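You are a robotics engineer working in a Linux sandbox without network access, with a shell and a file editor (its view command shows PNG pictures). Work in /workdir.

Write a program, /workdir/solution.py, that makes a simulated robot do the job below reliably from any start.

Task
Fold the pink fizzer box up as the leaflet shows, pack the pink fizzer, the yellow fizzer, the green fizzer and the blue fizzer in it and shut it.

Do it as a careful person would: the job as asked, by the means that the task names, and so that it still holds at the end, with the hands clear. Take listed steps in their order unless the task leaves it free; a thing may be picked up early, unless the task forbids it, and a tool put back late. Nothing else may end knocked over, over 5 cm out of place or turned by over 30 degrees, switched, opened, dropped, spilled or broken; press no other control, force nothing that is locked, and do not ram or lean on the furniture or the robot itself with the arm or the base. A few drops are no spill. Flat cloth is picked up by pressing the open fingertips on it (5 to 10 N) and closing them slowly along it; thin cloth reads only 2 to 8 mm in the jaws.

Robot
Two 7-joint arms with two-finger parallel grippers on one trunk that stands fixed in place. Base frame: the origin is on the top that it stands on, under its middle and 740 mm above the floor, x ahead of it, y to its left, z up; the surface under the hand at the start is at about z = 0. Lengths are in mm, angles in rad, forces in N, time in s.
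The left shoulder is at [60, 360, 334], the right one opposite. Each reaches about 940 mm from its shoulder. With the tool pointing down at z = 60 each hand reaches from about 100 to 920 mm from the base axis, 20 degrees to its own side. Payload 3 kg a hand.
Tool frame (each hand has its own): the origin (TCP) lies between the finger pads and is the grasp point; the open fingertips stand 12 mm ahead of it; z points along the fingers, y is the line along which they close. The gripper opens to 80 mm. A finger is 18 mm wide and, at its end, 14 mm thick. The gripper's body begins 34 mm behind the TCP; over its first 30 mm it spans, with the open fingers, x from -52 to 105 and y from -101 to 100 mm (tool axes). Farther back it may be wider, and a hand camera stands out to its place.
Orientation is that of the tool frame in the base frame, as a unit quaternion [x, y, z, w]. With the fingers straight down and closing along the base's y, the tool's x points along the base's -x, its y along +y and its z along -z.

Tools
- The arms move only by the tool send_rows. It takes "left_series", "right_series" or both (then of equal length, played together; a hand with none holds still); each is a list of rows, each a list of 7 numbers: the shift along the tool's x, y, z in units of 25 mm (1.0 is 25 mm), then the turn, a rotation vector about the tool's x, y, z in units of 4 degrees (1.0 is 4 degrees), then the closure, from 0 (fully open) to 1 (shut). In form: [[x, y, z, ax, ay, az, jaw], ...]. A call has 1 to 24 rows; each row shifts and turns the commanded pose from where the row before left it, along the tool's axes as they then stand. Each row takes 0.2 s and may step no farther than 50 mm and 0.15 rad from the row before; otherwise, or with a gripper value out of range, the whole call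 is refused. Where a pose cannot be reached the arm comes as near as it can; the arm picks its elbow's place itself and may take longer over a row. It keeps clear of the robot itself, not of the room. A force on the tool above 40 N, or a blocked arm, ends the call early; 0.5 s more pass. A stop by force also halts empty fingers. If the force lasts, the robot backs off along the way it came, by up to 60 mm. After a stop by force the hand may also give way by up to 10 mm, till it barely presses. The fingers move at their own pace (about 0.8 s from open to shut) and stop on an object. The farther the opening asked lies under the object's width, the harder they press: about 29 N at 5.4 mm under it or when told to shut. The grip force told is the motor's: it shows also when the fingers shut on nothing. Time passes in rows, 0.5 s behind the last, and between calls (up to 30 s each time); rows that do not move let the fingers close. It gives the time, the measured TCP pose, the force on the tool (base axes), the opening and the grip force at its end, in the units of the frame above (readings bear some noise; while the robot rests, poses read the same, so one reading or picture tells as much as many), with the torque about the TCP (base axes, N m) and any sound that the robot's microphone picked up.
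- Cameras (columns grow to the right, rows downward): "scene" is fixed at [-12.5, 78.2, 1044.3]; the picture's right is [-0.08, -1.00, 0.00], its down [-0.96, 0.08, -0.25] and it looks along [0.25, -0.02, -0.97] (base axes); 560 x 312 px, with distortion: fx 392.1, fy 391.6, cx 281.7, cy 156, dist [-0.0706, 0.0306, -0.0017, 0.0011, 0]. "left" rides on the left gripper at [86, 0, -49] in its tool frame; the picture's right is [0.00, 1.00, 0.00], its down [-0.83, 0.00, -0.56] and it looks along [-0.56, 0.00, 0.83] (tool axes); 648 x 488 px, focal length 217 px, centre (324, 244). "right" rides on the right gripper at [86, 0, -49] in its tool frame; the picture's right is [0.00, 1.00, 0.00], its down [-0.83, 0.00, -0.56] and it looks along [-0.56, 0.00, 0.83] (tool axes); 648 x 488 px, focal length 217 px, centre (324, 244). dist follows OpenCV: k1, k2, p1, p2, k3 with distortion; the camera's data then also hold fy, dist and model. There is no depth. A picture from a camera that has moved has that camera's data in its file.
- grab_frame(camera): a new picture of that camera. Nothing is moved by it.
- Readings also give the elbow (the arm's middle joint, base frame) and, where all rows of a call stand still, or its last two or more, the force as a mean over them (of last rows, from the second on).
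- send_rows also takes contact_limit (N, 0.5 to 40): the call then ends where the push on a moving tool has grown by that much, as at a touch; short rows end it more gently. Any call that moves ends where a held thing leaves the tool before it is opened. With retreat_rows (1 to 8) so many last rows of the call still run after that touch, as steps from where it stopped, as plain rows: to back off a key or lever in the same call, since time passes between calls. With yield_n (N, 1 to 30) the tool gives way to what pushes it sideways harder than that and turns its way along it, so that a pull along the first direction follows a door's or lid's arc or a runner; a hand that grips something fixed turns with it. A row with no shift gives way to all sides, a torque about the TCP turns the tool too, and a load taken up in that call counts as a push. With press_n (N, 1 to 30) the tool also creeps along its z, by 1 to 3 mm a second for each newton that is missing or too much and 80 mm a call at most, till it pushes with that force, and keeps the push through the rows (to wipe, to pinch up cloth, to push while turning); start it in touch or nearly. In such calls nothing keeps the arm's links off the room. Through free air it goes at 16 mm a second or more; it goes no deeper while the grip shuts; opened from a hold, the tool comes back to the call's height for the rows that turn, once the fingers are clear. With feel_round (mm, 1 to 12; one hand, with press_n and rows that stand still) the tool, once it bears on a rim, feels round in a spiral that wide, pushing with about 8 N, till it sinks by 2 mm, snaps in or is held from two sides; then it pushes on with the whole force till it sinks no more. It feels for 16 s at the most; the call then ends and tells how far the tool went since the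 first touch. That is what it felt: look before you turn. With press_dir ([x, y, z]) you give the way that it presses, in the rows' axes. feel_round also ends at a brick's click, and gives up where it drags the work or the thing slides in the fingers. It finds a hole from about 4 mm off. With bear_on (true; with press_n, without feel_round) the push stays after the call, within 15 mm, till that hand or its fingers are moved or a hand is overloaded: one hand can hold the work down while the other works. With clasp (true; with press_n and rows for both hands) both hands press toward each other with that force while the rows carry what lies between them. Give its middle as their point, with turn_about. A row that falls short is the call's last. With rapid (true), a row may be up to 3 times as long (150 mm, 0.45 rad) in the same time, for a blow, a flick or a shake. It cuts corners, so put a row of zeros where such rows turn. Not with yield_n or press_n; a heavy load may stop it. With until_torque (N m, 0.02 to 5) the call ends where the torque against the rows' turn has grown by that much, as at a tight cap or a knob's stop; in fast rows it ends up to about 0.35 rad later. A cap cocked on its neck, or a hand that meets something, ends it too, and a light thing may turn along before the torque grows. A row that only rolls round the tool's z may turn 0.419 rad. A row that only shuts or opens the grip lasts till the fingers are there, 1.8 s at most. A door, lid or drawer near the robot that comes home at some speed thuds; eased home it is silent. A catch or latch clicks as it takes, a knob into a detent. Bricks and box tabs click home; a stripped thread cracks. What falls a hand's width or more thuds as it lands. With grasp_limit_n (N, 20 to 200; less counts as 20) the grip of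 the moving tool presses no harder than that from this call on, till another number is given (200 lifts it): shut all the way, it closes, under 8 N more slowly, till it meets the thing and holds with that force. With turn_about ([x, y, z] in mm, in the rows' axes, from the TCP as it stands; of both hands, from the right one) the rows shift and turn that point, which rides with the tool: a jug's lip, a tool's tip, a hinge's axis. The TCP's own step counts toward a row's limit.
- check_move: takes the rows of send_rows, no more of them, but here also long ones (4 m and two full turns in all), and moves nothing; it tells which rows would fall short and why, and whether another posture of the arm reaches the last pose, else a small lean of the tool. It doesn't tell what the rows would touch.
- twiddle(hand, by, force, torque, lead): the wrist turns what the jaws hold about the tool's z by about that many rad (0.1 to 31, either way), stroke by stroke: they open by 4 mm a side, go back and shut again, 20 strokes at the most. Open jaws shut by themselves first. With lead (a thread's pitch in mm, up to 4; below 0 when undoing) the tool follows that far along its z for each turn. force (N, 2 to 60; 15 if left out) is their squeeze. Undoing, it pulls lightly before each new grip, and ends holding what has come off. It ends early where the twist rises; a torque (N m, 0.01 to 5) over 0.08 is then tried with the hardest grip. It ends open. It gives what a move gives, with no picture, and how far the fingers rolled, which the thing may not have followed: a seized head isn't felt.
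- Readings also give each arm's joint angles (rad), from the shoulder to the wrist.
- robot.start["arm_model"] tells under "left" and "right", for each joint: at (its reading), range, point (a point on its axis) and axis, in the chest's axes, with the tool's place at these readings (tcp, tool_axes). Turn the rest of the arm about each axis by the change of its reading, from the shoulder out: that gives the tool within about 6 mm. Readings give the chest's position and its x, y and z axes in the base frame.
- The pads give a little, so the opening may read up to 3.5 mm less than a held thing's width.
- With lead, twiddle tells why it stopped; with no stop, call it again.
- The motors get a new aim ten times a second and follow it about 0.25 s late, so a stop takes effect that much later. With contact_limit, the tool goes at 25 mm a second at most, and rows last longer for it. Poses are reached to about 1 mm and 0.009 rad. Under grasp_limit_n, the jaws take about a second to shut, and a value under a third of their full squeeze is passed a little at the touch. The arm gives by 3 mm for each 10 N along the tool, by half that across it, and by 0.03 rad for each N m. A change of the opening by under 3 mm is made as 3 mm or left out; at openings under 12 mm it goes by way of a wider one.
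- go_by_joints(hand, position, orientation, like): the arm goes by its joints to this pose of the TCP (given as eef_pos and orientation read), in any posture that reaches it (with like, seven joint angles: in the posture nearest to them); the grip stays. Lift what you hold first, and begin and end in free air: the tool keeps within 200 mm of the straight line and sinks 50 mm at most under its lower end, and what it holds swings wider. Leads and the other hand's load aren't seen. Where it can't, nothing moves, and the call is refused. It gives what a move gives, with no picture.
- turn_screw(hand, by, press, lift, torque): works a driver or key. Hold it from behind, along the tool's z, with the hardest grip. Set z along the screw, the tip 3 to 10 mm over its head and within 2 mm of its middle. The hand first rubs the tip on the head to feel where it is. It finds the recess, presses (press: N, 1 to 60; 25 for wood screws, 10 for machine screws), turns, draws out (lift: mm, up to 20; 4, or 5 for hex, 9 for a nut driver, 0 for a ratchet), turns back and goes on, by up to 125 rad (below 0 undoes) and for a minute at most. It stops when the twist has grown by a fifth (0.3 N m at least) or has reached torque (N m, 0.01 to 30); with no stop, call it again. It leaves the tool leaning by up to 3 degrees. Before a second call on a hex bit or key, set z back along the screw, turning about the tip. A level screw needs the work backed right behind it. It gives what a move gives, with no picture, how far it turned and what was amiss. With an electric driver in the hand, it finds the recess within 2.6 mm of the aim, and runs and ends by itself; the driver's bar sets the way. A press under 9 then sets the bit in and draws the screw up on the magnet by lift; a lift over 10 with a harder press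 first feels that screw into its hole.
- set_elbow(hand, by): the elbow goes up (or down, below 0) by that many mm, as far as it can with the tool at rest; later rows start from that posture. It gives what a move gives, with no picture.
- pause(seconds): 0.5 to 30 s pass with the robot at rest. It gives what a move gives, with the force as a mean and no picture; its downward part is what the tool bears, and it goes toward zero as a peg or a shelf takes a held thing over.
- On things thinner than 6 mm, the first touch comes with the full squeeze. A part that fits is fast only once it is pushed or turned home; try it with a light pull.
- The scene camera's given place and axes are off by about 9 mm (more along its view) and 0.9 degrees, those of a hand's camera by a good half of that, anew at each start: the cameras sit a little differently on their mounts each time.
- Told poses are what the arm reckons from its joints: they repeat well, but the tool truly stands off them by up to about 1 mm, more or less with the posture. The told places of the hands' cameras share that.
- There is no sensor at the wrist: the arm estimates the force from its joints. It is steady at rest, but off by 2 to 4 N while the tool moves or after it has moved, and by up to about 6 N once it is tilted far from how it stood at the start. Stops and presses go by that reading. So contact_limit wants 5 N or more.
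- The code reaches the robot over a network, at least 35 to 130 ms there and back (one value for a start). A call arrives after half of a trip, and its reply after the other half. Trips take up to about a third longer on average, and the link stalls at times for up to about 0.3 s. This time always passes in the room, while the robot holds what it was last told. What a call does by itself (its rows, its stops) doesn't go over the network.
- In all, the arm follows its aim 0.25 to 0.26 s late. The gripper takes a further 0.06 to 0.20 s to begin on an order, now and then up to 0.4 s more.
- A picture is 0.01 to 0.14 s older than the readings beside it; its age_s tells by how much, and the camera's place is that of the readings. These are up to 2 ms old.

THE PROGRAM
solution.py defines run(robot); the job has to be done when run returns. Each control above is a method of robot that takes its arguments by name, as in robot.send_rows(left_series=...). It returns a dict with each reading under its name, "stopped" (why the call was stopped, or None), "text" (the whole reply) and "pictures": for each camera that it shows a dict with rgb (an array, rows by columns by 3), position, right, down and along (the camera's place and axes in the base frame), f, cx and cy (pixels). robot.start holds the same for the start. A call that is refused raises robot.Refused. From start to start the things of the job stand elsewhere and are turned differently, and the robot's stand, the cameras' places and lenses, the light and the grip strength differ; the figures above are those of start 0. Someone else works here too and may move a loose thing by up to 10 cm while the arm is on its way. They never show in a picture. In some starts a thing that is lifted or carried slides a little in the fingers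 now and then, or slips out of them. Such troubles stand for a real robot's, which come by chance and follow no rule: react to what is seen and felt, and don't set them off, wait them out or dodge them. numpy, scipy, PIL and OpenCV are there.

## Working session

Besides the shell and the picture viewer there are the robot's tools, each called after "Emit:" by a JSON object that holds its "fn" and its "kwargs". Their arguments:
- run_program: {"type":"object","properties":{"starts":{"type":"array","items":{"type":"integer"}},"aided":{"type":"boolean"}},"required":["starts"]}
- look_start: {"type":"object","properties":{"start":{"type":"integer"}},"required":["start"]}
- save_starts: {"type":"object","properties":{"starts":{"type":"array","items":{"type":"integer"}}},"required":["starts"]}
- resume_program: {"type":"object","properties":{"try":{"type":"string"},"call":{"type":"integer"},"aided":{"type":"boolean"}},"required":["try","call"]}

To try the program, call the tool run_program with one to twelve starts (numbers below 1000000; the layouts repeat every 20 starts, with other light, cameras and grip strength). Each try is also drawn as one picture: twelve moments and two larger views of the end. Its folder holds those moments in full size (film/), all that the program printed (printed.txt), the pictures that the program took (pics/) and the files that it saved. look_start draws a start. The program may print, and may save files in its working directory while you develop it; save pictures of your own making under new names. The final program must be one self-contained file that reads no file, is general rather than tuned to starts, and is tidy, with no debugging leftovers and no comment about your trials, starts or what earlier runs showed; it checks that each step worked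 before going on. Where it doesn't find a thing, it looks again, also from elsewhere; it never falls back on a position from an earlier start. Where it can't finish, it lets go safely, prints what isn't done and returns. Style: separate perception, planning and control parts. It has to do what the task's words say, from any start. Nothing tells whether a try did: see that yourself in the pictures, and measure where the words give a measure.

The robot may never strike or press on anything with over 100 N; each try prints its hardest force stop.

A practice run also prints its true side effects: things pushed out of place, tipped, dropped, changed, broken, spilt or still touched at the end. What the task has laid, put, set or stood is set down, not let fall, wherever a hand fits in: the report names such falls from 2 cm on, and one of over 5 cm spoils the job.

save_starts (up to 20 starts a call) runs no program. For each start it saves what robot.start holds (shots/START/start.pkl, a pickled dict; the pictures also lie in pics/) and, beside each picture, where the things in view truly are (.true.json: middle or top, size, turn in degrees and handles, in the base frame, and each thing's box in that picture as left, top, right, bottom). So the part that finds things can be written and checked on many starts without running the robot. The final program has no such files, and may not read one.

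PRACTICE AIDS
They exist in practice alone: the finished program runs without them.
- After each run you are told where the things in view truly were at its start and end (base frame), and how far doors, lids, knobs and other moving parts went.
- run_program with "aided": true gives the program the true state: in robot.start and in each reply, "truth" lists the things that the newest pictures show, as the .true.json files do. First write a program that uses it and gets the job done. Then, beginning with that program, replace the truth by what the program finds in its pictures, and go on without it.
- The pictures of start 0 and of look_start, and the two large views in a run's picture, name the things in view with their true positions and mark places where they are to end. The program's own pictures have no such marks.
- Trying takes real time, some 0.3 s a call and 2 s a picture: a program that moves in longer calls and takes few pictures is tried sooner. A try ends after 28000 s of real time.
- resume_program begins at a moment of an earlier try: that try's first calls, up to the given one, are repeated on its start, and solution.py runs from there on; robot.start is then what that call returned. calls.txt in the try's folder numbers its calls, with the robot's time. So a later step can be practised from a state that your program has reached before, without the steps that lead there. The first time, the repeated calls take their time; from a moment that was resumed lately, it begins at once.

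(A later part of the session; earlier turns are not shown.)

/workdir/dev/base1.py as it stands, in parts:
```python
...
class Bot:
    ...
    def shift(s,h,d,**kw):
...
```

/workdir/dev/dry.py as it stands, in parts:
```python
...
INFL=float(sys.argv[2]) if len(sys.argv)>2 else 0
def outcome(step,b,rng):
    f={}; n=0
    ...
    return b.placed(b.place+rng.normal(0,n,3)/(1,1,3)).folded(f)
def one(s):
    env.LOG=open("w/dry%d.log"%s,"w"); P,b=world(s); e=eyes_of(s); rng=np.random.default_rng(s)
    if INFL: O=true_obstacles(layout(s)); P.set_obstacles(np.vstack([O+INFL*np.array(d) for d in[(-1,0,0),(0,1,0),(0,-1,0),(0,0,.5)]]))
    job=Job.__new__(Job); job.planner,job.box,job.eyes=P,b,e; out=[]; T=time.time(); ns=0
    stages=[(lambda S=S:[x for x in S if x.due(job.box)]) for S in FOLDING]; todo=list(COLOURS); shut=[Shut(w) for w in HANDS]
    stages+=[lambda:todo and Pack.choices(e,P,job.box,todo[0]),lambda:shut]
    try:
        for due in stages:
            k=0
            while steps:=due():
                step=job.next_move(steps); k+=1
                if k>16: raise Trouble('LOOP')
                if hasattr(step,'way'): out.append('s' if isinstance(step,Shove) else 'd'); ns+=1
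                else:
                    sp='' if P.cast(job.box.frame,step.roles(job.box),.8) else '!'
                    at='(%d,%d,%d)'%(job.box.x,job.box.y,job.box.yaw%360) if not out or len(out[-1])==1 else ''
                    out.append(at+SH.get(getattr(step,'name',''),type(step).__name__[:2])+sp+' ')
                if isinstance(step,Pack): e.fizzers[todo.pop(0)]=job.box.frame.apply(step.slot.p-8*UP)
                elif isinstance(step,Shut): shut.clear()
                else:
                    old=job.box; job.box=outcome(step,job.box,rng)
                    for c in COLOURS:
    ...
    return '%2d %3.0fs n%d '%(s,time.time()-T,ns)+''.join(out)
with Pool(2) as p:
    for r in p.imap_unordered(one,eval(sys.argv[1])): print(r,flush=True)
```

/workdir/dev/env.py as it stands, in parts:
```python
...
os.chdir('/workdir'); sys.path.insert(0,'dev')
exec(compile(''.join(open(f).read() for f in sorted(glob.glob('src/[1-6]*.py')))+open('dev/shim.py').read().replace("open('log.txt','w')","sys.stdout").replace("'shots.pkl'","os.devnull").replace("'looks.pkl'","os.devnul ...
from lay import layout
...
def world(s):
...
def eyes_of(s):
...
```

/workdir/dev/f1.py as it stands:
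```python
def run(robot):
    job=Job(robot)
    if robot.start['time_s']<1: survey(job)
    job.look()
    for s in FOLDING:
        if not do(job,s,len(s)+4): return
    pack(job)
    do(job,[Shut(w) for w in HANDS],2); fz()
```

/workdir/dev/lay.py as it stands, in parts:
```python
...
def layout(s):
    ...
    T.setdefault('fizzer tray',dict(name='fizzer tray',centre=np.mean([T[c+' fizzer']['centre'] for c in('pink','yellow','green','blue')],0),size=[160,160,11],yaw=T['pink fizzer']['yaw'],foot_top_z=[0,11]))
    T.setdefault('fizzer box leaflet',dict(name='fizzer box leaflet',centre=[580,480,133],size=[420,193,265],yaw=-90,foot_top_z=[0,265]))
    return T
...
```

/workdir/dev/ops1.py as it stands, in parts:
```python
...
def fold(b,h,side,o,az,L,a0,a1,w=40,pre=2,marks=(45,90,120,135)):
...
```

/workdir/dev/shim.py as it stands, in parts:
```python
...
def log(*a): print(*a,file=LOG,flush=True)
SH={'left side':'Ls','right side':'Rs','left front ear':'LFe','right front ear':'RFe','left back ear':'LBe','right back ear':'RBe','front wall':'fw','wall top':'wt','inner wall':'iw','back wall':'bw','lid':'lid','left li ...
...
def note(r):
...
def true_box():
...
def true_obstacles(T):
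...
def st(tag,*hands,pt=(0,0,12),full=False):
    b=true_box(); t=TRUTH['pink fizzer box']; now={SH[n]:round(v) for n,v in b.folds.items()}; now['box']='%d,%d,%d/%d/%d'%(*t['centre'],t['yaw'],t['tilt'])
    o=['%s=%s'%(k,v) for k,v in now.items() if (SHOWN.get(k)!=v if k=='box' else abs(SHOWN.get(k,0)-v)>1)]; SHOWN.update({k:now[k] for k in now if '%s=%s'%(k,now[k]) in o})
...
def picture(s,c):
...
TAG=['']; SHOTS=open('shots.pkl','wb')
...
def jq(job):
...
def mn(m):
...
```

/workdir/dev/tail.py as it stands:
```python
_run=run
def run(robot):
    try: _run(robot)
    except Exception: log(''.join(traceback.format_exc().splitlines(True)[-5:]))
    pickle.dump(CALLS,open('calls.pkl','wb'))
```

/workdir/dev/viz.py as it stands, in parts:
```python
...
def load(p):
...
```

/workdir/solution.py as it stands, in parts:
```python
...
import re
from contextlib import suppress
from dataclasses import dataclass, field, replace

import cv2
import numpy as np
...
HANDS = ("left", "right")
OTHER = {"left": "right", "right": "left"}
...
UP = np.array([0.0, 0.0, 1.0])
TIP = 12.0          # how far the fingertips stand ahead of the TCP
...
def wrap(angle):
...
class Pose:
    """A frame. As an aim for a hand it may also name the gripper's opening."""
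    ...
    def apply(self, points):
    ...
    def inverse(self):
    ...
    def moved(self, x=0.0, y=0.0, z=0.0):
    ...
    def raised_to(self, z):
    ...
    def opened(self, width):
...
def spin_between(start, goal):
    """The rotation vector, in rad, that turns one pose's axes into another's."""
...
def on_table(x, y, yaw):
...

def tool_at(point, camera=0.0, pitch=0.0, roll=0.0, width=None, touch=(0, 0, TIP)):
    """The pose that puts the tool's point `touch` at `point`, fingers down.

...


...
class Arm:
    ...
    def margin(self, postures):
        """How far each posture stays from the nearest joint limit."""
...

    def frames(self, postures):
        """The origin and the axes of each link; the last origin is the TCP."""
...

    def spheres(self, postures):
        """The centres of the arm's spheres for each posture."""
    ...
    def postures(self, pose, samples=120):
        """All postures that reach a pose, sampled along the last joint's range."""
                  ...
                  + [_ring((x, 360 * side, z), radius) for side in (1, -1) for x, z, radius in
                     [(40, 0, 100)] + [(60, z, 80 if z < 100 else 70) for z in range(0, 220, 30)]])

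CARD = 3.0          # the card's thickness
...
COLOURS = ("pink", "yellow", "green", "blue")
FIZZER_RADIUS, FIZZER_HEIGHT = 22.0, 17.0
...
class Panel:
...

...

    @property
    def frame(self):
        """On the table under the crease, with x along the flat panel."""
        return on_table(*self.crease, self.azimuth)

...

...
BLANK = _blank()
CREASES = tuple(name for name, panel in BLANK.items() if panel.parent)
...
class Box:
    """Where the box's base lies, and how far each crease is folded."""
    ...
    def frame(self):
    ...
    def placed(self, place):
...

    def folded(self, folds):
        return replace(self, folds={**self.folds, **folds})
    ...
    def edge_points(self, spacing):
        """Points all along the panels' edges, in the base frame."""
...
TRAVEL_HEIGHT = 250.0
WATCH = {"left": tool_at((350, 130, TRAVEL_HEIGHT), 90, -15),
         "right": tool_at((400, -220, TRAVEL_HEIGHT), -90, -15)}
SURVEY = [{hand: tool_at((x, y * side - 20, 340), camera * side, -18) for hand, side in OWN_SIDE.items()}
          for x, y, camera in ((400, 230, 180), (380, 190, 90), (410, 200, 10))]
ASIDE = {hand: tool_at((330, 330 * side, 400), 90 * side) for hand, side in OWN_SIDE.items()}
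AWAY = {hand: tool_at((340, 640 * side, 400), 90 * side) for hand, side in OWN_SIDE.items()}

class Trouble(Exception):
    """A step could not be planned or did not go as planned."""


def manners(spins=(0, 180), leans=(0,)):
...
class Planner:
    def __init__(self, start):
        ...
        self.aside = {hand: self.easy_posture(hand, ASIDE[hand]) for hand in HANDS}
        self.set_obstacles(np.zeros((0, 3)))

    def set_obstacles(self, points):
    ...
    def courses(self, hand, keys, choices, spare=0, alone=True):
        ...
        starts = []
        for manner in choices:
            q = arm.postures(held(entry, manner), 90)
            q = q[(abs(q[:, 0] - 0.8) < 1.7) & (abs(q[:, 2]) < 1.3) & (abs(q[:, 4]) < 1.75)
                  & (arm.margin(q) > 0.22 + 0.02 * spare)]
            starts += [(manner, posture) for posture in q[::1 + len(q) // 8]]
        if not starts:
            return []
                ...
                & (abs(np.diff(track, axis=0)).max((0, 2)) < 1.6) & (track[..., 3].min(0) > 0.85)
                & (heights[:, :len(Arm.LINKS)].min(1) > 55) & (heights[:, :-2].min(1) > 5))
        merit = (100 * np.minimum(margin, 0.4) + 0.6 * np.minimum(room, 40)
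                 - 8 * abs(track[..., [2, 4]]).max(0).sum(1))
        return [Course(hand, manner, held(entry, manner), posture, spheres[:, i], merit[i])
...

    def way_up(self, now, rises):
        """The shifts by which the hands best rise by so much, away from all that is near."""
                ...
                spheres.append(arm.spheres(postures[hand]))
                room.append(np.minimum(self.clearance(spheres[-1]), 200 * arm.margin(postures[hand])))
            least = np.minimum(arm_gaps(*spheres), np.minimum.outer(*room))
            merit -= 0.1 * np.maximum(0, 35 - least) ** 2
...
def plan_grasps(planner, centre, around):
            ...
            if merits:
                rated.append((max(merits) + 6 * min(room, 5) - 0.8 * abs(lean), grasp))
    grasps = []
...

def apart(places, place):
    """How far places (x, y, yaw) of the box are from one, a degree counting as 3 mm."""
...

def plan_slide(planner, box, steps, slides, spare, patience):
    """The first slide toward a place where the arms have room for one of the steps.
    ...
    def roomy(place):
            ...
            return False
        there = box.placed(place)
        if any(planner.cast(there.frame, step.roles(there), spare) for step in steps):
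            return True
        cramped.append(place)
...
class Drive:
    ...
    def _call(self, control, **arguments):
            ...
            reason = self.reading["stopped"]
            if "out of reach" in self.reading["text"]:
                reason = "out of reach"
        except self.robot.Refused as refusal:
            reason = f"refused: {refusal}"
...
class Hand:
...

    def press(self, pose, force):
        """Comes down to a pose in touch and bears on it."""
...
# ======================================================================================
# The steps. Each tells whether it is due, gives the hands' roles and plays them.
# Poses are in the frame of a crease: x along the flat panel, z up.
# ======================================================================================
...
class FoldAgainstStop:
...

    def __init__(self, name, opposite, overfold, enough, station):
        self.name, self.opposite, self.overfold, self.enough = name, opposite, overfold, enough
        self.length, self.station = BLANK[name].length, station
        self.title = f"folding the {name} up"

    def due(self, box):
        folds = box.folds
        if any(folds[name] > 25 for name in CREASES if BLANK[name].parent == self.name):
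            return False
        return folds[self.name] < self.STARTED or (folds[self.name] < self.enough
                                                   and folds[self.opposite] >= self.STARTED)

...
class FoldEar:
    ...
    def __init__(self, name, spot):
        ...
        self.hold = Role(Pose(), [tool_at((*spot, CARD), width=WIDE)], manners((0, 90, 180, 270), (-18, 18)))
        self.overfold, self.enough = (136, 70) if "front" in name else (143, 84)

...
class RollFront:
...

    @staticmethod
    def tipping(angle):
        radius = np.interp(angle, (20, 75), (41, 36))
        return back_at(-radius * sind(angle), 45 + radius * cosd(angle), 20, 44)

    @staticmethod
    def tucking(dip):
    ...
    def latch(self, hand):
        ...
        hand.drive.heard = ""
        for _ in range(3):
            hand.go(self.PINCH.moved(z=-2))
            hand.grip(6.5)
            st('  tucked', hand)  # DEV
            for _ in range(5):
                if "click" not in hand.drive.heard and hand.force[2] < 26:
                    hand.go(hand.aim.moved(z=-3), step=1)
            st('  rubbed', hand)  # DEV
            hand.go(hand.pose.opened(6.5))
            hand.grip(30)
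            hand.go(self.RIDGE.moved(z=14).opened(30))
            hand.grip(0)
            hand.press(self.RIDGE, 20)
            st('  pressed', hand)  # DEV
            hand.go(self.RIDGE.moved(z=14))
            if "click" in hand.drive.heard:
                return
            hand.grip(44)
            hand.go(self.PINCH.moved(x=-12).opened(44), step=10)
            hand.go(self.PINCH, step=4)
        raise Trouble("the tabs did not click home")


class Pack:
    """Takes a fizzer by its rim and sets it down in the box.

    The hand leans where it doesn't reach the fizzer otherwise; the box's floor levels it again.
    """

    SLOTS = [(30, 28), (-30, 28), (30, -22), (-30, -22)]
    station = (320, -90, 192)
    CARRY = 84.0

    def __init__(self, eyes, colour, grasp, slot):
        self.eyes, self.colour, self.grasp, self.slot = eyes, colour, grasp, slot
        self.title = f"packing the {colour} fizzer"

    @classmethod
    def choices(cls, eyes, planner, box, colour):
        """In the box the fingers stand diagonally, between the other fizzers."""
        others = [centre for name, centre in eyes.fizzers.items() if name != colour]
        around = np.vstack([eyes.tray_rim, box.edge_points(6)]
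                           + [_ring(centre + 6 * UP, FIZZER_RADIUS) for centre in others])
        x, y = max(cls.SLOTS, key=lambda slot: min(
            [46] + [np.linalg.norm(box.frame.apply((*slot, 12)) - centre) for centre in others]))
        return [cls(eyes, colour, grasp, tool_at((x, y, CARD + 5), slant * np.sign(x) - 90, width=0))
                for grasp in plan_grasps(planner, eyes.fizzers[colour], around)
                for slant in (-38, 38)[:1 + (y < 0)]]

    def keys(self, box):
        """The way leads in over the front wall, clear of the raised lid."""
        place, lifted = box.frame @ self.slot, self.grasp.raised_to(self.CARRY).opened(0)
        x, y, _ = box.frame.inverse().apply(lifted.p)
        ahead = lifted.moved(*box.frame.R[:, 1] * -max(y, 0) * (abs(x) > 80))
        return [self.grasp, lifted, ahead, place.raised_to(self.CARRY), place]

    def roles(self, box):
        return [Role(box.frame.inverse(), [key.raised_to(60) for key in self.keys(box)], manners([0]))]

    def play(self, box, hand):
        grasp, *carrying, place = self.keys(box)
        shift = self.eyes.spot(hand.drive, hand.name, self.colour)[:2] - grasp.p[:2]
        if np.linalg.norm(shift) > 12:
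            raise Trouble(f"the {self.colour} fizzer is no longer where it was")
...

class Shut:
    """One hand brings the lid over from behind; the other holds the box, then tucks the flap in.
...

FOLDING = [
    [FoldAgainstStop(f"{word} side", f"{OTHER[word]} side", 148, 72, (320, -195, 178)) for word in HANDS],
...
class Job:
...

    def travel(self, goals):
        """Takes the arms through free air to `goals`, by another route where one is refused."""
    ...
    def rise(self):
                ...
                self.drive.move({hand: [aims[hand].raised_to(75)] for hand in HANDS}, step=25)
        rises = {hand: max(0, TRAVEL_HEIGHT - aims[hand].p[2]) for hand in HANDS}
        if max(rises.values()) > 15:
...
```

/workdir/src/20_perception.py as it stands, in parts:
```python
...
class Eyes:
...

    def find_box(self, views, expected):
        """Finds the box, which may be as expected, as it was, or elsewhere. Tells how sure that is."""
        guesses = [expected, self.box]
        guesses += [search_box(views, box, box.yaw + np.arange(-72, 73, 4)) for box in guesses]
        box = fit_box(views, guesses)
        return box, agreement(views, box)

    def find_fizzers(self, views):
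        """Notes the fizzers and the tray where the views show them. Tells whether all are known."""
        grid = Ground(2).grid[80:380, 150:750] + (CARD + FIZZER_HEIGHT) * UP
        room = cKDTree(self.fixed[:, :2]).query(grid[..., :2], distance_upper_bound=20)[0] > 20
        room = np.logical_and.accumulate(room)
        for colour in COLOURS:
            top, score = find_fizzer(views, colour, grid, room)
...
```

View /workdir/w/a.png

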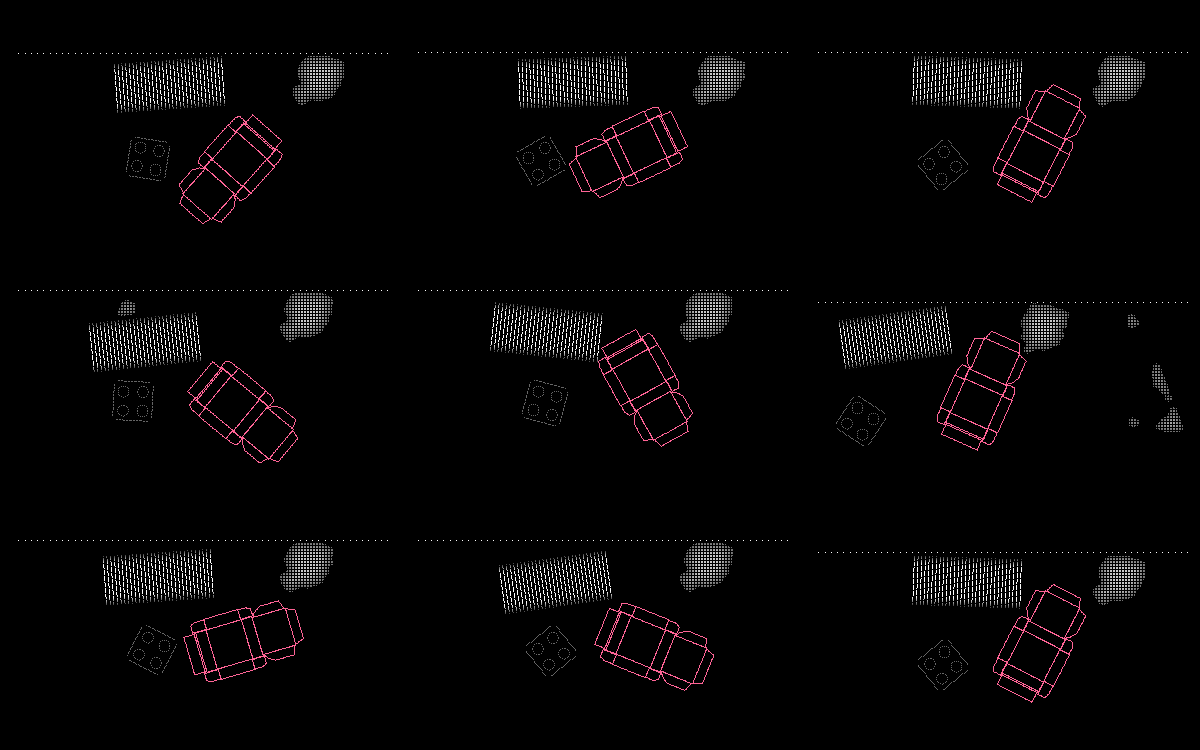

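```bash
cd /workdir && python3 - <<'E'
def edit(p,*pairs):
    s=open(p).read()
    for a,b in pairs:
        assert s.count(a)==1,(p,a,s.count(a)); s=s.replace(a,b)
    open(p,'w').write(s)
open('dev/ed.py','w').write('''def edit(p,*pairs):
    s=open(p).read()
    for a,b in pairs:
        assert s.count(a)==1,(p,a,s.count(a)); s=s.replace(a,b)
    open(p,'w').write(s)
def between(p,a,b,new):
    s=open(p).read(); i=s.index(a); j=s.index(b,i) if b else len(s); open(p,'w').write(s[:i]+new+s[j:])
G,V,P,C,S,J=['src/'+n+'.py' for n in '10_geometry 20_perception 30_planning 40_control 50_steps 60_job'.split()]
''')
exec(open('dev/ed.py').read())
edit(G,("[(40, 0, 100)] + [(60, z, 80 if z < 100 else 70) for z in range(0, 220, 30)]","[(40, 0, 100)] + [(60, z, 80 if z < 90 else 90) for z in range(0, 220, 30)]"),
('''    def frames(self, postures):''','''    @staticmethod
    def slack(postures):
        """How much further the elbow may bend before the robot swings it round."""
        return 2.8 - postures[..., 3]

    def frames(self, postures):'''),
('''    def folded(self, folds):''','''    def slid(self, shift):
        """The box after a shift (x, y, yaw) in its own frame."""
        return self.placed((*self.frame.apply((*shift[:2], 0))[:2], self.yaw + shift[2]))

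    def folded(self, folds):'''))
between(V,"    def find_box(self","    def find_fizzers",'''    def find_box(self, views, expected):
        """The box, which may be as expected, as it was or elsewhere, and how sure that is."""
        guesses = [expected, self.box]
        guesses += [search_box(views, box, box.yaw + np.arange(-72, 73, 4)) for box in guesses]
        box = fit_box(views, guesses)
        return box, agreement(views, box)

    def box_has_stayed(self, views):
        box = settled(views, [self.box])[0].box
        log('   stayed', box.place - self.box.place, '%.2f' % agreement(views, box))  # DEV
        return apart(box.place, self.box.place) < 10 and agreement(views, box) > 0.6

''')
between(V,"    def find_fizzers",None,'''    def sight(self, views, colour):
        """The fizzer's centre if the views show it, on this side of the leaflet and the clutter."""
        grid = Ground(2).grid[80:380, 150:750] + (CARD + FIZZER_HEIGHT) * UP
        room = cKDTree(self.fixed[:, :2]).query(grid[..., :2], distance_upper_bound=15)[0] > 15
        top, score = find_fizzer(views, colour, grid, np.logical_and.accumulate(room))
        if score < 0.9: log('   sight', colour, top, '%.2f' % score)  # DEV
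        return top - FIZZER_HEIGHT / 2 * UP if score > 0.75 else None

    def find_fizzers(self, views):
        """Notes the fizzers and the tray where the views show them. Tells whether all are known."""
        seen = {colour: self.sight(views, colour) for colour in COLOURS}
        self.fizzers.update({colour: centre for colour, centre in seen.items() if centre is not None})
        waiting = [centre for centre in self.fizzers.values() if not self.box.holds(centre)]
        rim = find_tray(views, np.median(waiting, 0)) if waiting else None
        self.tray_rim = self.tray_rim if rim is None else rim
        return len(self.fizzers) == len(COLOURS) and self.tray_rim is not None

    def move_box(self, box):
        """Takes the box to be there now, with all that was in it."""
        for colour, centre in self.fizzers.items():
            if self.box.holds(centre):
                self.fizzers[colour] = (box.frame @ self.box.frame.inverse()).apply(centre)
        self.box = box


''')
s=open(P).read(); i=s.index("def apart("); j=s.index("def plan_slide"); ap=s[i:j]; open(P,'w').write(s[:i]+s[j:])
edit(G,("def tool_at(",ap+"def tool_at("))
edit(P,("        self.set_obstacles(np.zeros((0, 3)))\n","        self.failed = []        # courses that the robot could not follow\n        self.set_obstacles(UNSEEN)\n"),
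("\n\nclass Trouble(",'''
# Until the table has been seen, its far part counts as taken up to the leaflet's height.
UNSEEN = [(x, y, z) for y in range(-700, 800, 25) for x in range(500, 701, 25)
          for z in np.arange(LEAFLET[2], 600 if x == 700 else 270, 25)]


class Trouble('''),
('''        for manner in choices:
''','''        for manner in choices:
            if any(course.hand == hand and np.linalg.norm(course.entry.p - entry.p) < 20
                   and np.linalg.norm(spin_between(course.entry, held(entry, manner))) < 0.1
                   for course in self.failed):
                continue
'''),
('''                & (heights[:, :len''','''                & ((arm.slack(track) > 0.04) | (abs(track[..., 2]) < 0.9)).all(0)
                & (heights[:, :len'''),
('''                 - 8 * abs(track''','''                 + 100 * np.minimum(arm.slack(track).min(0), 0) - 8 * abs(track'''),
('''                room.append(np.minimum(self.clearance(spheres[-1]), 200 * arm.margin(postures[hand])))
''','''                room.append(np.min([self.clearance(spheres[-1]), 200 * arm.margin(postures[hand]),
                                    20 + 200 * arm.slack(postures[hand])], 0))
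'''),
('''    def way_up(self''','''    def suits(self, box, step, spare):
        """Whether a step can be done where the box lies. If it can be had, the place should also
        leave the box room to give way, and be near the station before the first fold."""
        if spare > 0.7 and (self.obstacles.query(box.edge_points(10))[0].min() < 15
                            or max(box.folds.values()) < 10 and apart(box.place, step.station) > 150):
            return False
        return self.cast(box.frame, step.roles(box), spare) is not None

    def way_up(self'''),
('''        there = box.placed(place)
        if any(planner.cast(there.frame, step.roles(there), spare) for step in steps):
''','''        if any(planner.suits(box.placed(place), step, spare) for step in steps):
'''),
('''                rated.append((max(merits) + 6 * min(room, 5) - 0.8 * abs(lean), grasp))''','''                rated.append((max(merits) + 6 * min(room, 7) - 0.8 * abs(lean), grasp.moved(z=2.5 * (room < 3))))'''))
open(P,'a').write('''
def plan_move(planner, box, steps, slides):
    """One of the steps, or else a slide of the box that makes room for them."""
    for spare, patience in ((0.8, 40), (0, 300)):
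        for step in steps:
            if planner.suits(box, step, spare):
                return step
        for kind in slides:
            with suppress(Trouble):
                return plan_slide(planner, box, steps, kind.choices(box), spare + 0.6, patience)
    raise Trouble("no place was found where the arms have room")


''')
edit(C,('''            if "out of reach" in self.reading["text"]:
                reason = "out of reach"
''','''            reason = next((line for line in self.reading["text"].splitlines() if "out of reach" in line), reason)
'''))
edit(S,('''    @property
    def stroke(self):
        return [on_table(*place) @ self.spot''','''    def outcome(self, box):
        return box.slid(self.way[-1])

    @property
    def stroke(self):
        return [on_table(*place) @ self.spot'''),
('''    @property
    def pinch(self):''','''    def outcome(self, box):
        return box.slid(self.way[-1])

    @property
    def pinch(self):'''),
('''    def __init__(self, name, opposite, overfold, enough, station):
        self.name, self.opposite, self.overfold, self.enough = name, opposite, overfold, enough
        self.length, self.station = BLANK[name].length, station
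''','''    def __init__(self, name, opposite, angles, station):
        """`angles` tells how far to fold, where the panel should then stay, and how much will do."""
        self.name, self.opposite, self.length, self.station = name, opposite, BLANK[name].length, station
        self.overfold, self.staying, self.enough = angles
'''),
('''    def due(self, box):
        folds = box.folds
        if any''','''    def outcome(self, box):
        return box.folded({self.name: self.staying if box.folds[self.opposite] >= self.STARTED else 21.0})

    def due(self, box, tries):
        folds = box.folds
        if any'''),
('''        return folds[self.name] < self.STARTED or (folds[self.name] < self.enough
                                                   and folds[self.opposite] >= self.STARTED)''','''        if folds[self.opposite] < self.STARTED:
            return folds[self.name] < self.STARTED
        return folds[self.name] < self.enough - 3 * max(0, tries - 2)'''),
('''        self.overfold, self.enough = (136, 70) if "front" in name else (143, 84)''','''        self.overfold, self.staying, self.enough = (136, 85, 74) if "front" in name else (143, 90, 86)'''),
('''    def due(self, box):
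        return box.folds[self.name] < self.enough
''','''    def outcome(self, box):
        return box.folded({self.name: self.staying})

    def due(self, box, tries):
        return box.folds[self.name] < self.enough - 3 * tries
'''),
('''    def due(self, box):
        return box.folds[self.name] < 14
''','''    def outcome(self, box):
        return box.folded({self.name: 31} if self.front else {self.name: 41, "lid": 8})

    def due(self, box, tries):
        return box.folds[self.name] < (14 if self.front else 24)
'''),
('''    def due(self, box):
        folds = box.folds
        return folds["front wall"]''','''    def outcome(self, box):
        return box.folded({name: 90 for name in CREASES if "side" in name or "front" in name}
                          | {"wall top": 86, "inner wall": 94})

    def due(self, box, tries):
        folds = box.folds
        return folds["front wall"]'''),
('''    def due(self, box):
        return box.folds["back wall"]''','''    def outcome(self, box):
        return box.folded({"back wall": 87, "lid": 93, "lid flap": 86, "left lid wing": 93, "right lid wing": 93})

    def due(self, box, tries):
        return box.folds["back wall"]'''),
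("# The steps. Each tells whether it is due, gives the hands' roles and plays them.","# The steps. Each tells whether it is due and what should come of it, gives the hands'\n# roles and plays them."),
("roles and plays them.\n# Poses are","roles and plays them. Poses are"))
between(S,"class Pack:","class Shut:",'''class Pack:
    """Takes a fizzer by its rim and sets it down in the box.

    The hand leans where it doesn't reach the fizzer otherwise; the box's floor levels it again.
    """

    SLOTS = np.array([(30, 28), (-30, 28), (30, -22), (-30, -22)])
    station = (320, -90, 192)
    CARRY = 80.0

    def __init__(self, eyes, colour, grasp, slot):
        self.eyes, self.colour, self.grasp, self.slot = eyes, colour, grasp, slot
        self.title = f"packing the {colour} fizzer"

    @classmethod
    def misplaced(cls, eyes):
        """The fizzers that lie in the box, but in the way of the lid or of those still to come."""
        places = {colour: eyes.box.frame.inverse().apply(centre)[:2]
                  for colour, centre in eyes.fizzers.items() if eyes.box.holds(centre)}
        return [colour for colour, place in places.items() if abs(place[0]) > 49 or not -39 < place[1] < 46
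                or len(places) < len(COLOURS) and (abs(place - cls.SLOTS.mean(0)) < (17, 15)).any()]

    @classmethod
    def choices(cls, eyes, planner, colour):
        """In the box the fingers stand diagonally, between the other fizzers."""
        box, others = eyes.box, [centre for name, centre in eyes.fizzers.items() if name != colour]
        walls = [point * (1, 1, part) for point in box.edge_points(6) if point[2] < 50 for part in (0.3, 0.6, 1)]
        around = np.vstack([eyes.tray_rim, walls, box.edge_points(6)]
                           + [ring(centre + 6 * UP, FIZZER_RADIUS) for centre in others])
        slots = np.vstack([cls.SLOTS + outward * np.sign(cls.SLOTS) for outward in (0, 4, 8, 12)])
        x, y = slots[np.minimum(cKDTree(box.frame.inverse().apply(others)[:, :2]).query(slots)[0], 47).argmax()]
        return [cls(eyes, colour, grasp, tool_at((x, y, CARD + 5), slant * np.sign(x) - 90, width=0))
                for grasp in plan_grasps(planner, eyes.fizzers[colour], around)
                for slant in (-38, 38)[:1 + (y < 0)]]

    def outcome(self, box):
        return box

    def keys(self, box):
        """The way leads in over the front wall, clear of the raised lid."""
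        place, lifted = box.frame @ self.slot, self.grasp.raised_to(self.CARRY).opened(0)
        x, y, _ = box.frame.inverse().apply(lifted.p)
        ahead = lifted.moved(*box.frame.R[:, 1] * -max(y, 0) * (abs(x) > 80))
        return [self.grasp, lifted, ahead, place.raised_to(self.CARRY), place]

    def roles(self, box):
        return [Role(box.frame.inverse(), [key.raised_to(60) for key in self.keys(box)], manners([0]))]

    def play(self, box, hand):
        _, lifted, ahead, over, place = self.keys(box)
        origin = self.pick(hand)
        try:
            hand.go(lifted, ahead, over, step=20)
            hand.go(place.moved(z=24), step=12)
            st('  over', hand)  # DEV
            hand.touch(place.moved(z=-9))
            st('  set', hand)  # DEV
            if hand.pose.p[2] > place.p[2] + 11 or not self.in_fingers(hand):
                raise Trouble(f"the {self.colour} fizzer did not get to the box's floor")
        except Trouble:
            if self.in_fingers(hand):
                with suppress(Halted):
                    hand.go(hand.aim.raised_to(self.CARRY), lifted, origin.moved(z=24), step=20)
                hand.touch(hand.aim.moved(z=TIP - hand.aim.p[2]))
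                self.release(hand)
            raise
        self.release(hand)

    @staticmethod
    def in_fingers(hand):
        return abs(hand.pose.width - 2 * FIZZER_RADIUS) < 10

    def pick(self, hand):
        """Looks again from close by, and grips the fizzer. Returns where."""
        centre = self.eyes.sight([self.eyes.view(hand.name, hand.drive.picture(hand.name))], self.colour)
        del self.eyes.fizzers[self.colour]
        if centre is None or np.linalg.norm((centre - self.grasp.p)[:2]) > 12:
            raise Trouble(f"the {self.colour} fizzer is no longer where it was")
        grasp = self.grasp.moved(*(centre - self.grasp.p)[:2])
        hand.go(grasp.moved(z=28), step=20)
        hand.go(grasp, contact_limit=10)
        st('  down', hand)  # DEV
        hand.grip(0)
        st('  gripped', hand)  # DEV
        if not self.in_fingers(hand):
            hand.grip(grasp.width)
            raise Trouble(f"the {self.colour} fizzer is not in the fingers")
        return hand.aim

    def release(self, hand):
        hand.go(hand.pose.opened(0))
        hand.grip(51)
        hand.go(hand.aim.raised_to(self.CARRY), step=10)


''')
edit(C,('''    def press(self''','''    def touch(self, pose):
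        """Goes toward a pose until something bears the hand."""
        try:
            self.go(pose, step=2, contact_limit=6)
        except Halted as halt:
            if "left the tool" in str(halt):
                raise

    def press(self'''))
between(J,"FOLDING = [","    def travel",'''RAISE_LID = [RaiseWall("back wall", word) for word in HANDS]
SHUT = [Shut(word) for word in HANDS]
# The stages in the leaflet's order. Within a stage, a group comes after the groups before it.
FOLDING = {
    "the sides are not folded up":
        [[FoldAgainstStop(f"{word} side", f"{OTHER[word]} side", (148, 81, 72), (320, -195, 178))
          for word in HANDS]],
    "the ears are not turned in": [FoldEar.choices()],
    "the front wall is not latched":
        [[RaiseWall("front wall", word) for word in HANDS], [RollFront(word) for word in HANDS]],
    "the lid's wings and flap are not folded":
        [[FoldAgainstStop(f"{word} lid wing", f"{OTHER[word]} lid wing", (161, 88, 87), (322, 0, 175))
          for word in HANDS] + [FoldAgainstStop("lid flap", "front wall", (96, 62, 40), (345, -60, 190))]],
}
MOST_TRIES, MOST_MOVES = 7, 40


class Job:
    def __init__(self, robot):
        self.drive, self.planner, self.eyes = Drive(robot), Planner(robot.start), Eyes()
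        self.tries, self.set_down, self.false_alarm = Counter(), set(), False

''')
between(J,"        rises = {hand: max(0, TRAVEL",None,'''        for _ in range(3):
            rises = {hand: max(0, TRAVEL_HEIGHT - aims[hand].p[2]) for hand in HANDS}
            if max(rises.values()) > 15:
                self.climb(rises)

    def views_from(self, poses):
        self.travel({hand: (pose, self.planner.easy_posture(hand, pose)) for hand, pose in poses.items()})
        return [self.eyes.view(hand, self.drive.picture(hand)) for hand in HANDS]

    def survey(self):
        """Looks the table over from several sides, and from farther out if something is missing."""
        with suppress(Halted):
            self.drive.move({hand: [self.drive.aims[hand].raised_to(350)] for hand in HANDS})
        views = [view for poses in SURVEY for view in self.views_from(poses)]
        for poses in (WATCH, ASIDE, AWAY):
            views += self.views_from(poses)
            if self.eyes.survey(views):
                self.planner.set_obstacles(self.eyes.obstacles)
                return
        raise Trouble("the flat box, the leaflet and the four fizzers were not all found")

    def look(self, expected, fizzers):
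        """Finds the box again, and the fizzers if asked; from elsewhere too where that isn't sure."""
        self.rise()
        views = []
        for poses in [WATCH] + SURVEY:
            views += self.views_from(poses)
            box, sureness = self.eyes.find_box(views, expected)
            seen(box, sureness)  # DEV
            if sureness > (0.65 if poses is SURVEY[-1] else 0.88):
                self.eyes.move_box(box)
                if not fizzers or self.eyes.find_fizzers(views):
                    self.planner.set_obstacles(self.eyes.obstacles)
                    return
        raise Trouble("the box or a fizzer was not found again")

    def attempt(self, step):
        """Brings the hands to a step, plays it unless the box has been moved, and looks at what came of it."""
        box, roles = self.eyes.box, step.roles(self.eyes.box)
        cast, expected, alarm = self.planner.cast(box.frame, roles), box, False
        log('==', step.title, step.way[-1] if hasattr(step, 'way') else '', *[c.hand[0] + mn(c.manner) for c in cast])  # DEV
        try:
            self.travel(goals_of(cast))
            hands = [Hand(self.drive, course.hand, box.frame @ role.frame, course.manner)
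                     for course, role in zip(cast, roles)]
            together({hand: [role.keys[0].raised_to(90)] for hand, role in zip(hands, roles)}, step=25)
            jq(self)  # DEV
            if isinstance(step, Pack):
                self.set_down.discard(step.colour)
            elif not self.false_alarm:
                alarm = not self.eyes.box_has_stayed([self.eyes.view(hand.name, self.drive.picture(hand.name))
                                                      for hand in hands])
            if not alarm:
                expected = step.outcome(box)
                step.play(box, *hands)
            if isinstance(step, Pack):
                self.set_down.add(step.colour)
        except Trouble as trouble:
            print(f"While {step.title}: {trouble}")
            log('   TROUBLE', str(trouble)[:60])  # DEV
            if re.search("out of reach|blocked|no clear way", str(trouble)):
                self.planner.failed += [course for course in cast[:len(roles)]
                                        if f"{OTHER[course.hand]} hand" not in str(trouble)]
            self.let_go()
        self.look(expected, isinstance(step, Pack) or step in RAISE_LID)
        self.false_alarm = alarm and apart(box.place, self.eyes.box.place) < 6

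    def work_off(self, due_steps):
        """Does steps, sliding the box to where there is room for them, until none is due."""
        for _ in range(MOST_MOVES):
            steps = due_steps()
            if not steps:
                return
            step = plan_move(self.planner, self.eyes.box, steps, (Drag, Shove))
            self.tries[step.title] += step in steps
            if self.tries[step.title] > MOST_TRIES:
                break
            self.attempt(step)
        raise Trouble(f"{step.title} did not work")

    def first_due(self, groups):
        due = [[step for step in group if step.due(self.eyes.box, self.tries[step.title])] for group in groups]
        return next(filter(None, due), [])

    def due_packing(self):
        """A fizzer in the box comes first if it is in the way or was not set down there."""
        inside = [colour for colour in COLOURS if self.eyes.box.holds(self.eyes.fizzers[colour])]
        for colour in inside:
            if colour not in self.set_down or colour in Pack.misplaced(self.eyes):
                steps = Pack.choices(self.eyes, self.planner, colour)
                if steps and self.tries[steps[0].title] < MOST_TRIES - 2:
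                    return steps
        for colour in COLOURS:
            if colour not in inside:
                steps = Pack.choices(self.eyes, self.planner, colour)
                if not steps:
                    raise Trouble(f"no hand gets at the {colour} fizzer")
                return steps
        return []


def run(robot):
    job = Job(robot)
    stages = {lack: partial(job.first_due, groups) for lack, groups in FOLDING.items()}
    stages["the fizzers are not all packed"] = lambda: job.first_due([RAISE_LID]) or job.due_packing()
    stages["the lid is not shut"] = partial(job.first_due, [RAISE_LID, SHUT])
    try:
        begin(job, stages) or \\
        job.survey()
        for lack in list(stages):
            job.work_off(stages[lack])
            del stages[lack]
        print("The box is folded, packed and shut.")
    except Trouble as trouble:
        job.let_go()
        job.rise()
        print(f"Stopped, because {trouble}. Not done: {'; '.join(stages)}.")
        log('GIVE UP', trouble)  # DEV
''')
edit(J,("        begin(job, stages) or \\\n        job.survey()\n","        resume(job, stages)  # DEV\n        job.survey()\n"))
edit(G,("from contextlib import suppress\n","from collections import Counter\nfrom contextlib import suppress\n"),("field, replace\n","field, replace\nfrom functools import partial\n"))
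E
cat > dev/f0.py <<'E'
def seen(b,sure):
    o='seen n=%d %.2f (%d,%d,%d)'%(NC[0],sure,b.x,b.y,b.yaw%360)
    new={SH[n]:round(v) for n,v in b.folds.items() if abs(v-LAST.get(SH[n],0))>2.5}; LAST.update(new); o+=''.join(' %s=%d'%i for i in new.items())
    if TRUTH:
        T=true_box(); o+=' | err %s'%wrap(b.place-T.place)+''.join(' %s%+d'%(SH[n],b.folds[n]-T.folds[n]) for n in CREASES if abs(b.folds[n]-T.folds[n])>(5 if n!='wall top' else 13))
    log(o)
LAST={}; STATE=None; STATES={}
_look,_survey=Job.look,Job.survey
def save(j):
    e=j.eyes; STATES[NC[0]]=dict(n=NC[0],mounts={h:(m.p,m.R) for h,m in e.mounts.items()},box=(*e.box.place,e.box.folds),tray_rim=e.tray_rim,fixed=e.fixed.astype(np.float32),fizzers=dict(e.fizzers),set_down=set(j.set_down),left=len(j.stages),truth=dict(TRUTH))
    pickle.dump(STATES,open('states.pkl','wb'))
def look(j,x,f):
    TAG[0]='look'; _look(j,x,f); TAG[0]='hover'; save(j)
    if f: log('   fizzers',*['%s%s'%(c[0],j.eyes.box.frame.inverse().apply(j.eyes.fizzers[c])[:2].round().astype(int)) for c in COLOURS])
def survey(j):
    if STATE: return
    TAG[0]='survey'; _survey(j); TAG[0]='hover'; seen(j.eyes.box,1); save(j)
Job.look,Job.survey=look,survey
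def restore(j,S):
    e=j.eyes; e.mounts={h:Pose(*m) for h,m in S['mounts'].items()}; e.box=Box(*S['box']); e.tray_rim,e.fixed,e.fizzers,j.set_down=S['tray_rim'],S['fixed'],dict(S['fizzers']),S['set_down']
    j.planner.set_obstacles(e.obstacles)
def resume(j,stages):
    j.stages=stages
    if STATE:
        restore(j,STATE); NC[0]=STATE['n']
        if 'truth' in j.drive.reading: TRUTH.update(STATE['truth'])
        for k in list(stages)[:-STATE['left']]: del stages[k]
    note(j.drive.reading)
E
: > dev/f1.py
cat > dev/rs <<'E'
# usage: sh dev/rs <file> <try> <call>: builds solution.py with the job's state at that look
sh dev/mk $1; python3 - $2 $3 >> solution.py <<'P'
import pickle,sys,zlib,base64
S=pickle.load(open('runs/%s/states.pkl'%sys.argv[1],'rb'))[int(sys.argv[2])]
print('import zlib,base64\nSTATE=pickle.loads(zlib.decompress(base64.b64decode(%r)))'%base64.b64encode(zlib.compress(pickle.dumps(S))))
P
E
python3 - <<'E'
exec(open('dev/ed.py').read())
edit('dev/shim.py',("    b=true_box(); t=TRUTH['pink fizzer box']; now=","    b=true_box() if 'pink fizzer box' in TRUTH else Box(0,0,0); t=TRUTH.get('pink fizzer box',dict(centre=(0,0,0),yaw=0,tilt=0)); now="))
between('dev/dry.py',"def outcome","with Pool",'''def one(s):
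    env.LOG=open("w/dry%d.log"%s,"w"); P,b=world(s); te=eyes_of(s); rng=np.random.default_rng(s+int(os.environ.get('SEED',0)))
    e=Eyes(); e.box,e.fizzers,e.tray_rim=b,te.fizzers,te.tray_rim; O=true_obstacles({k:v for k,v in layout(s).items() if 'leaflet' in k}|{'fizzer tray':{'centre':layout(s)['fizzer tray']['centre']}})
    e.fixed=np.vstack([O+INFL*np.array(d) for d in[(-1,0,0),(0,1,0),(0,-1,0),(0,0,.5)]]); P.set_obstacles(e.obstacles)
    job=Job.__new__(Job); job.planner,job.eyes,job.tries,job.set_down=P,e,Counter(),set(); out=[]; T=time.time()
    def attempt(step):
        b=e.box; n=8 if isinstance(step,FoldAgainstStop) else 1
        if hasattr(step,'way'): out.append('s' if isinstance(step,Shove) else 'd'); n=.08*apart(step.way[-1],(0,0,0)) if isinstance(step,Shove) else 1
        else:
            at='(%d,%d,%d)'%(b.x,b.y,b.yaw%360) if not out or len(out[-1])==1 else ''
            out.append(at*VERB+SH.get(getattr(step,'name',''),type(step).__name__[:2])+'!'*(not P.suits(b,step,.8))+' ')
        b=step.outcome(b); e.move_box(b.placed(b.place+rng.normal(0,n,3)/(1,1,3)))
        if isinstance(step,Pack): e.fizzers[step.colour]=e.box.frame.apply(step.slot.p-8*UP); job.set_down.add(step.colour); P.set_obstacles(e.obstacles)
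    job.attempt=attempt
    try:
        for g in FOLDING.values(): job.work_off(partial(job.first_due,g))
        job.work_off(lambda:job.first_due([RAISE_LID]) or job.due_packing()); job.work_off(partial(job.first_due,[SHUT]))
    except Trouble as t: out.append('FAIL at %s: %s'%(e.box.place,str(t)[:20]))
    return '%2d %3.0fs n%d '%(s,time.time()-T,sum(len(o)==1 for o in out))+''.join(out)
VERB=int(os.environ.get('V',0))
''')
edit('dev/lay.py',("centre=[580,480,133],size=[420,193,265],yaw=-90","centre=[548,463,133],size=[420,193,265],yaw=-85"))
E
sh dev/mk f1; cd dev; time python3 dry.py "range(20)" 5
```

```text
 0  24s n13 sssLs Rs dLs RFe LBe dRBe LFe fw dRo dRw dLw Rw ddfl! dbw dPa Pa Pa Pa dSh 
 1  37s n16 sssRs! ssLs Rs RFe LBe dRBe dLFe dfw Ro ddRw dLw Rw ddfl dbw dPa Pa Pa Pa dSh 
 2  15s n11 sssLs sRs dLs RFe LBe dRBe LFe fw dRo dLw Rw Lw dfl dbw dPa Pa Pa Pa Sh 
 4  10s n8 Rs sLs Rs RFe LBe dRBe LFe fw dRo dLw Rw Lw dfl dbw dPa Pa Pa Pa dSh 
 3  13s n9 Ls ssRs Ls RFe LBe dRBe LFe fw dRo dLw Rw Lw dfl dbw dPa Pa Pa Pa dSh 
 6  15s n11 ssLs Rs dLs RFe RBe LBe LFe fw ddRo dRw dLw Rw dfl dbw dPa Pa Pa Pa dSh 
 5  25s n17 sssssssLs Rs dLs RFe dRBe LBe dLFe fw dRo dRw dLw Rw dfl dbw dPa Pa Pa Pa dSh 
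 7  15s n11 sLs Rs dLs RFe LBe dRBe dLFe fw dRo dLw Rw Lw ddfl dbw dPa Pa Pa Pa dSh 
 8  14s n8 sLs sRs Ls RFe LBe dRBe LFe fw dRo dLw Rw Lw dfl dbw dPa Pa Pa Pa Sh 
 9  19s n12 ssRs Ls Rs RFe LBe dRBe LFe fw dRo dRw dLw Rw dfl dddbw dPa Pa Pa Pa dSh 
10  18s n12 ssLs sRs Ls dRFe LBe dRBe LFe fw dRo dLw Rw Lw dfl dddbw dPa Pa Pa Pa Sh 
11  11s n6 sLs Rs Ls RFe RBe LFe LBe fw dRo dLw Rw Lw dfl dbw dPa Pa Pa Pa Sh 
13  11s n9 Rs sLs Rs RFe LBe dRBe LFe fw ddRo dLw Rw Lw ddfl dbw Pa Pa Pa Pa dSh 
12  16s n12 ssLs Rs Ls RFe LBe dRBe LFe dfw ddRo dRw dLw Rw dfl dbw dPa Pa Pa Pa dSh 
14  15s n10 ssLs sRs Ls RFe LBe dRBe LFe fw dRo dLw Rw Lw dfl dbw dPa Pa Pa Pa dSh 
16  11s n7 Ls sRs Ls dRFe RBe LFe LBe fw dRo dLw Rw Lw dfl! dbw dPa Pa Pa Pa Sh 
15  30s n15 sssssLs ssRs dLs RFe LBe dRBe LFe fw dRo dRw dLw dRw dfl bw Pa Pa! Pa Pa dSh 
18  16s n10 ssLs Rs Ls dRFe RBe LFe LBe fw dRo dLw Rw dLw dfl dbw dPa Pa Pa Pa dSh 
17  31s n15 sssssssLs Rs Ls RFe LBe ddRBe LFe fw dRo dRw dLw Rw dfl dbw Pa! Pa Pa Pa dSh 
19  11s n7 ssLs Rs Ls RFe dRBe LFe LBe fw dRo dLw Rw Lw dfl dbw Pa Pa Pa Pa Sh 
real	3m0.960s
user	5m55.838s
sys	0m0.698s
```

```bash
cd /workdir && ls && wc -l src/*.py dev/shim.py dev/f0.py dev/tail.py solution.py && cat dev/mk dev/lg dev/lgs dev/rs
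```

```text
__pycache__
dev
looks.pkl
pics
runs
shots
shots.pkl
solution.py
src
start0
w
   345 src/10_geometry.py
   427 src/20_perception.py
   349 src/30_planning.py
   150 src/40_control.py
   603 src/50_steps.py
   183 src/60_job.py
    63 dev/shim.py
    28 dev/f0.py
     5 dev/tail.py
  2153 solution.py
  4306 total
cat src/[1-6]*.py dev/shim.py dev/f0.py dev/$1.py dev/tail.py > solution.py; python3 -m py_compile solution.py
cut -c1-220 $(ls -d runs/* | tail -1)/log.txt
n=$(ls -d runs/* | tail -1 | cut -c6-8); for d in runs/${n}_*; do echo "#### $d"; grep -v -E "^   (gap|slide)|${1:-XXXX}" $d/log.txt | cut -c1-170; done
# usage: sh dev/rs <file> <try> <call>: builds solution.py with the job's state at that look
sh dev/mk $1; python3 - $2 $3 >> solution.py <<'P'
import pickle,sys,zlib,base64
S=pickle.load(open('runs/%s/states.pkl'%sys.argv[1],'rb'))[int(sys.argv[2])]
print('import zlib,base64\nSTATE=pickle.loads(zlib.decompress(base64.b64decode(%r)))'%base64.b64encode(zlib.compress(pickle.dumps(S))))
P
```

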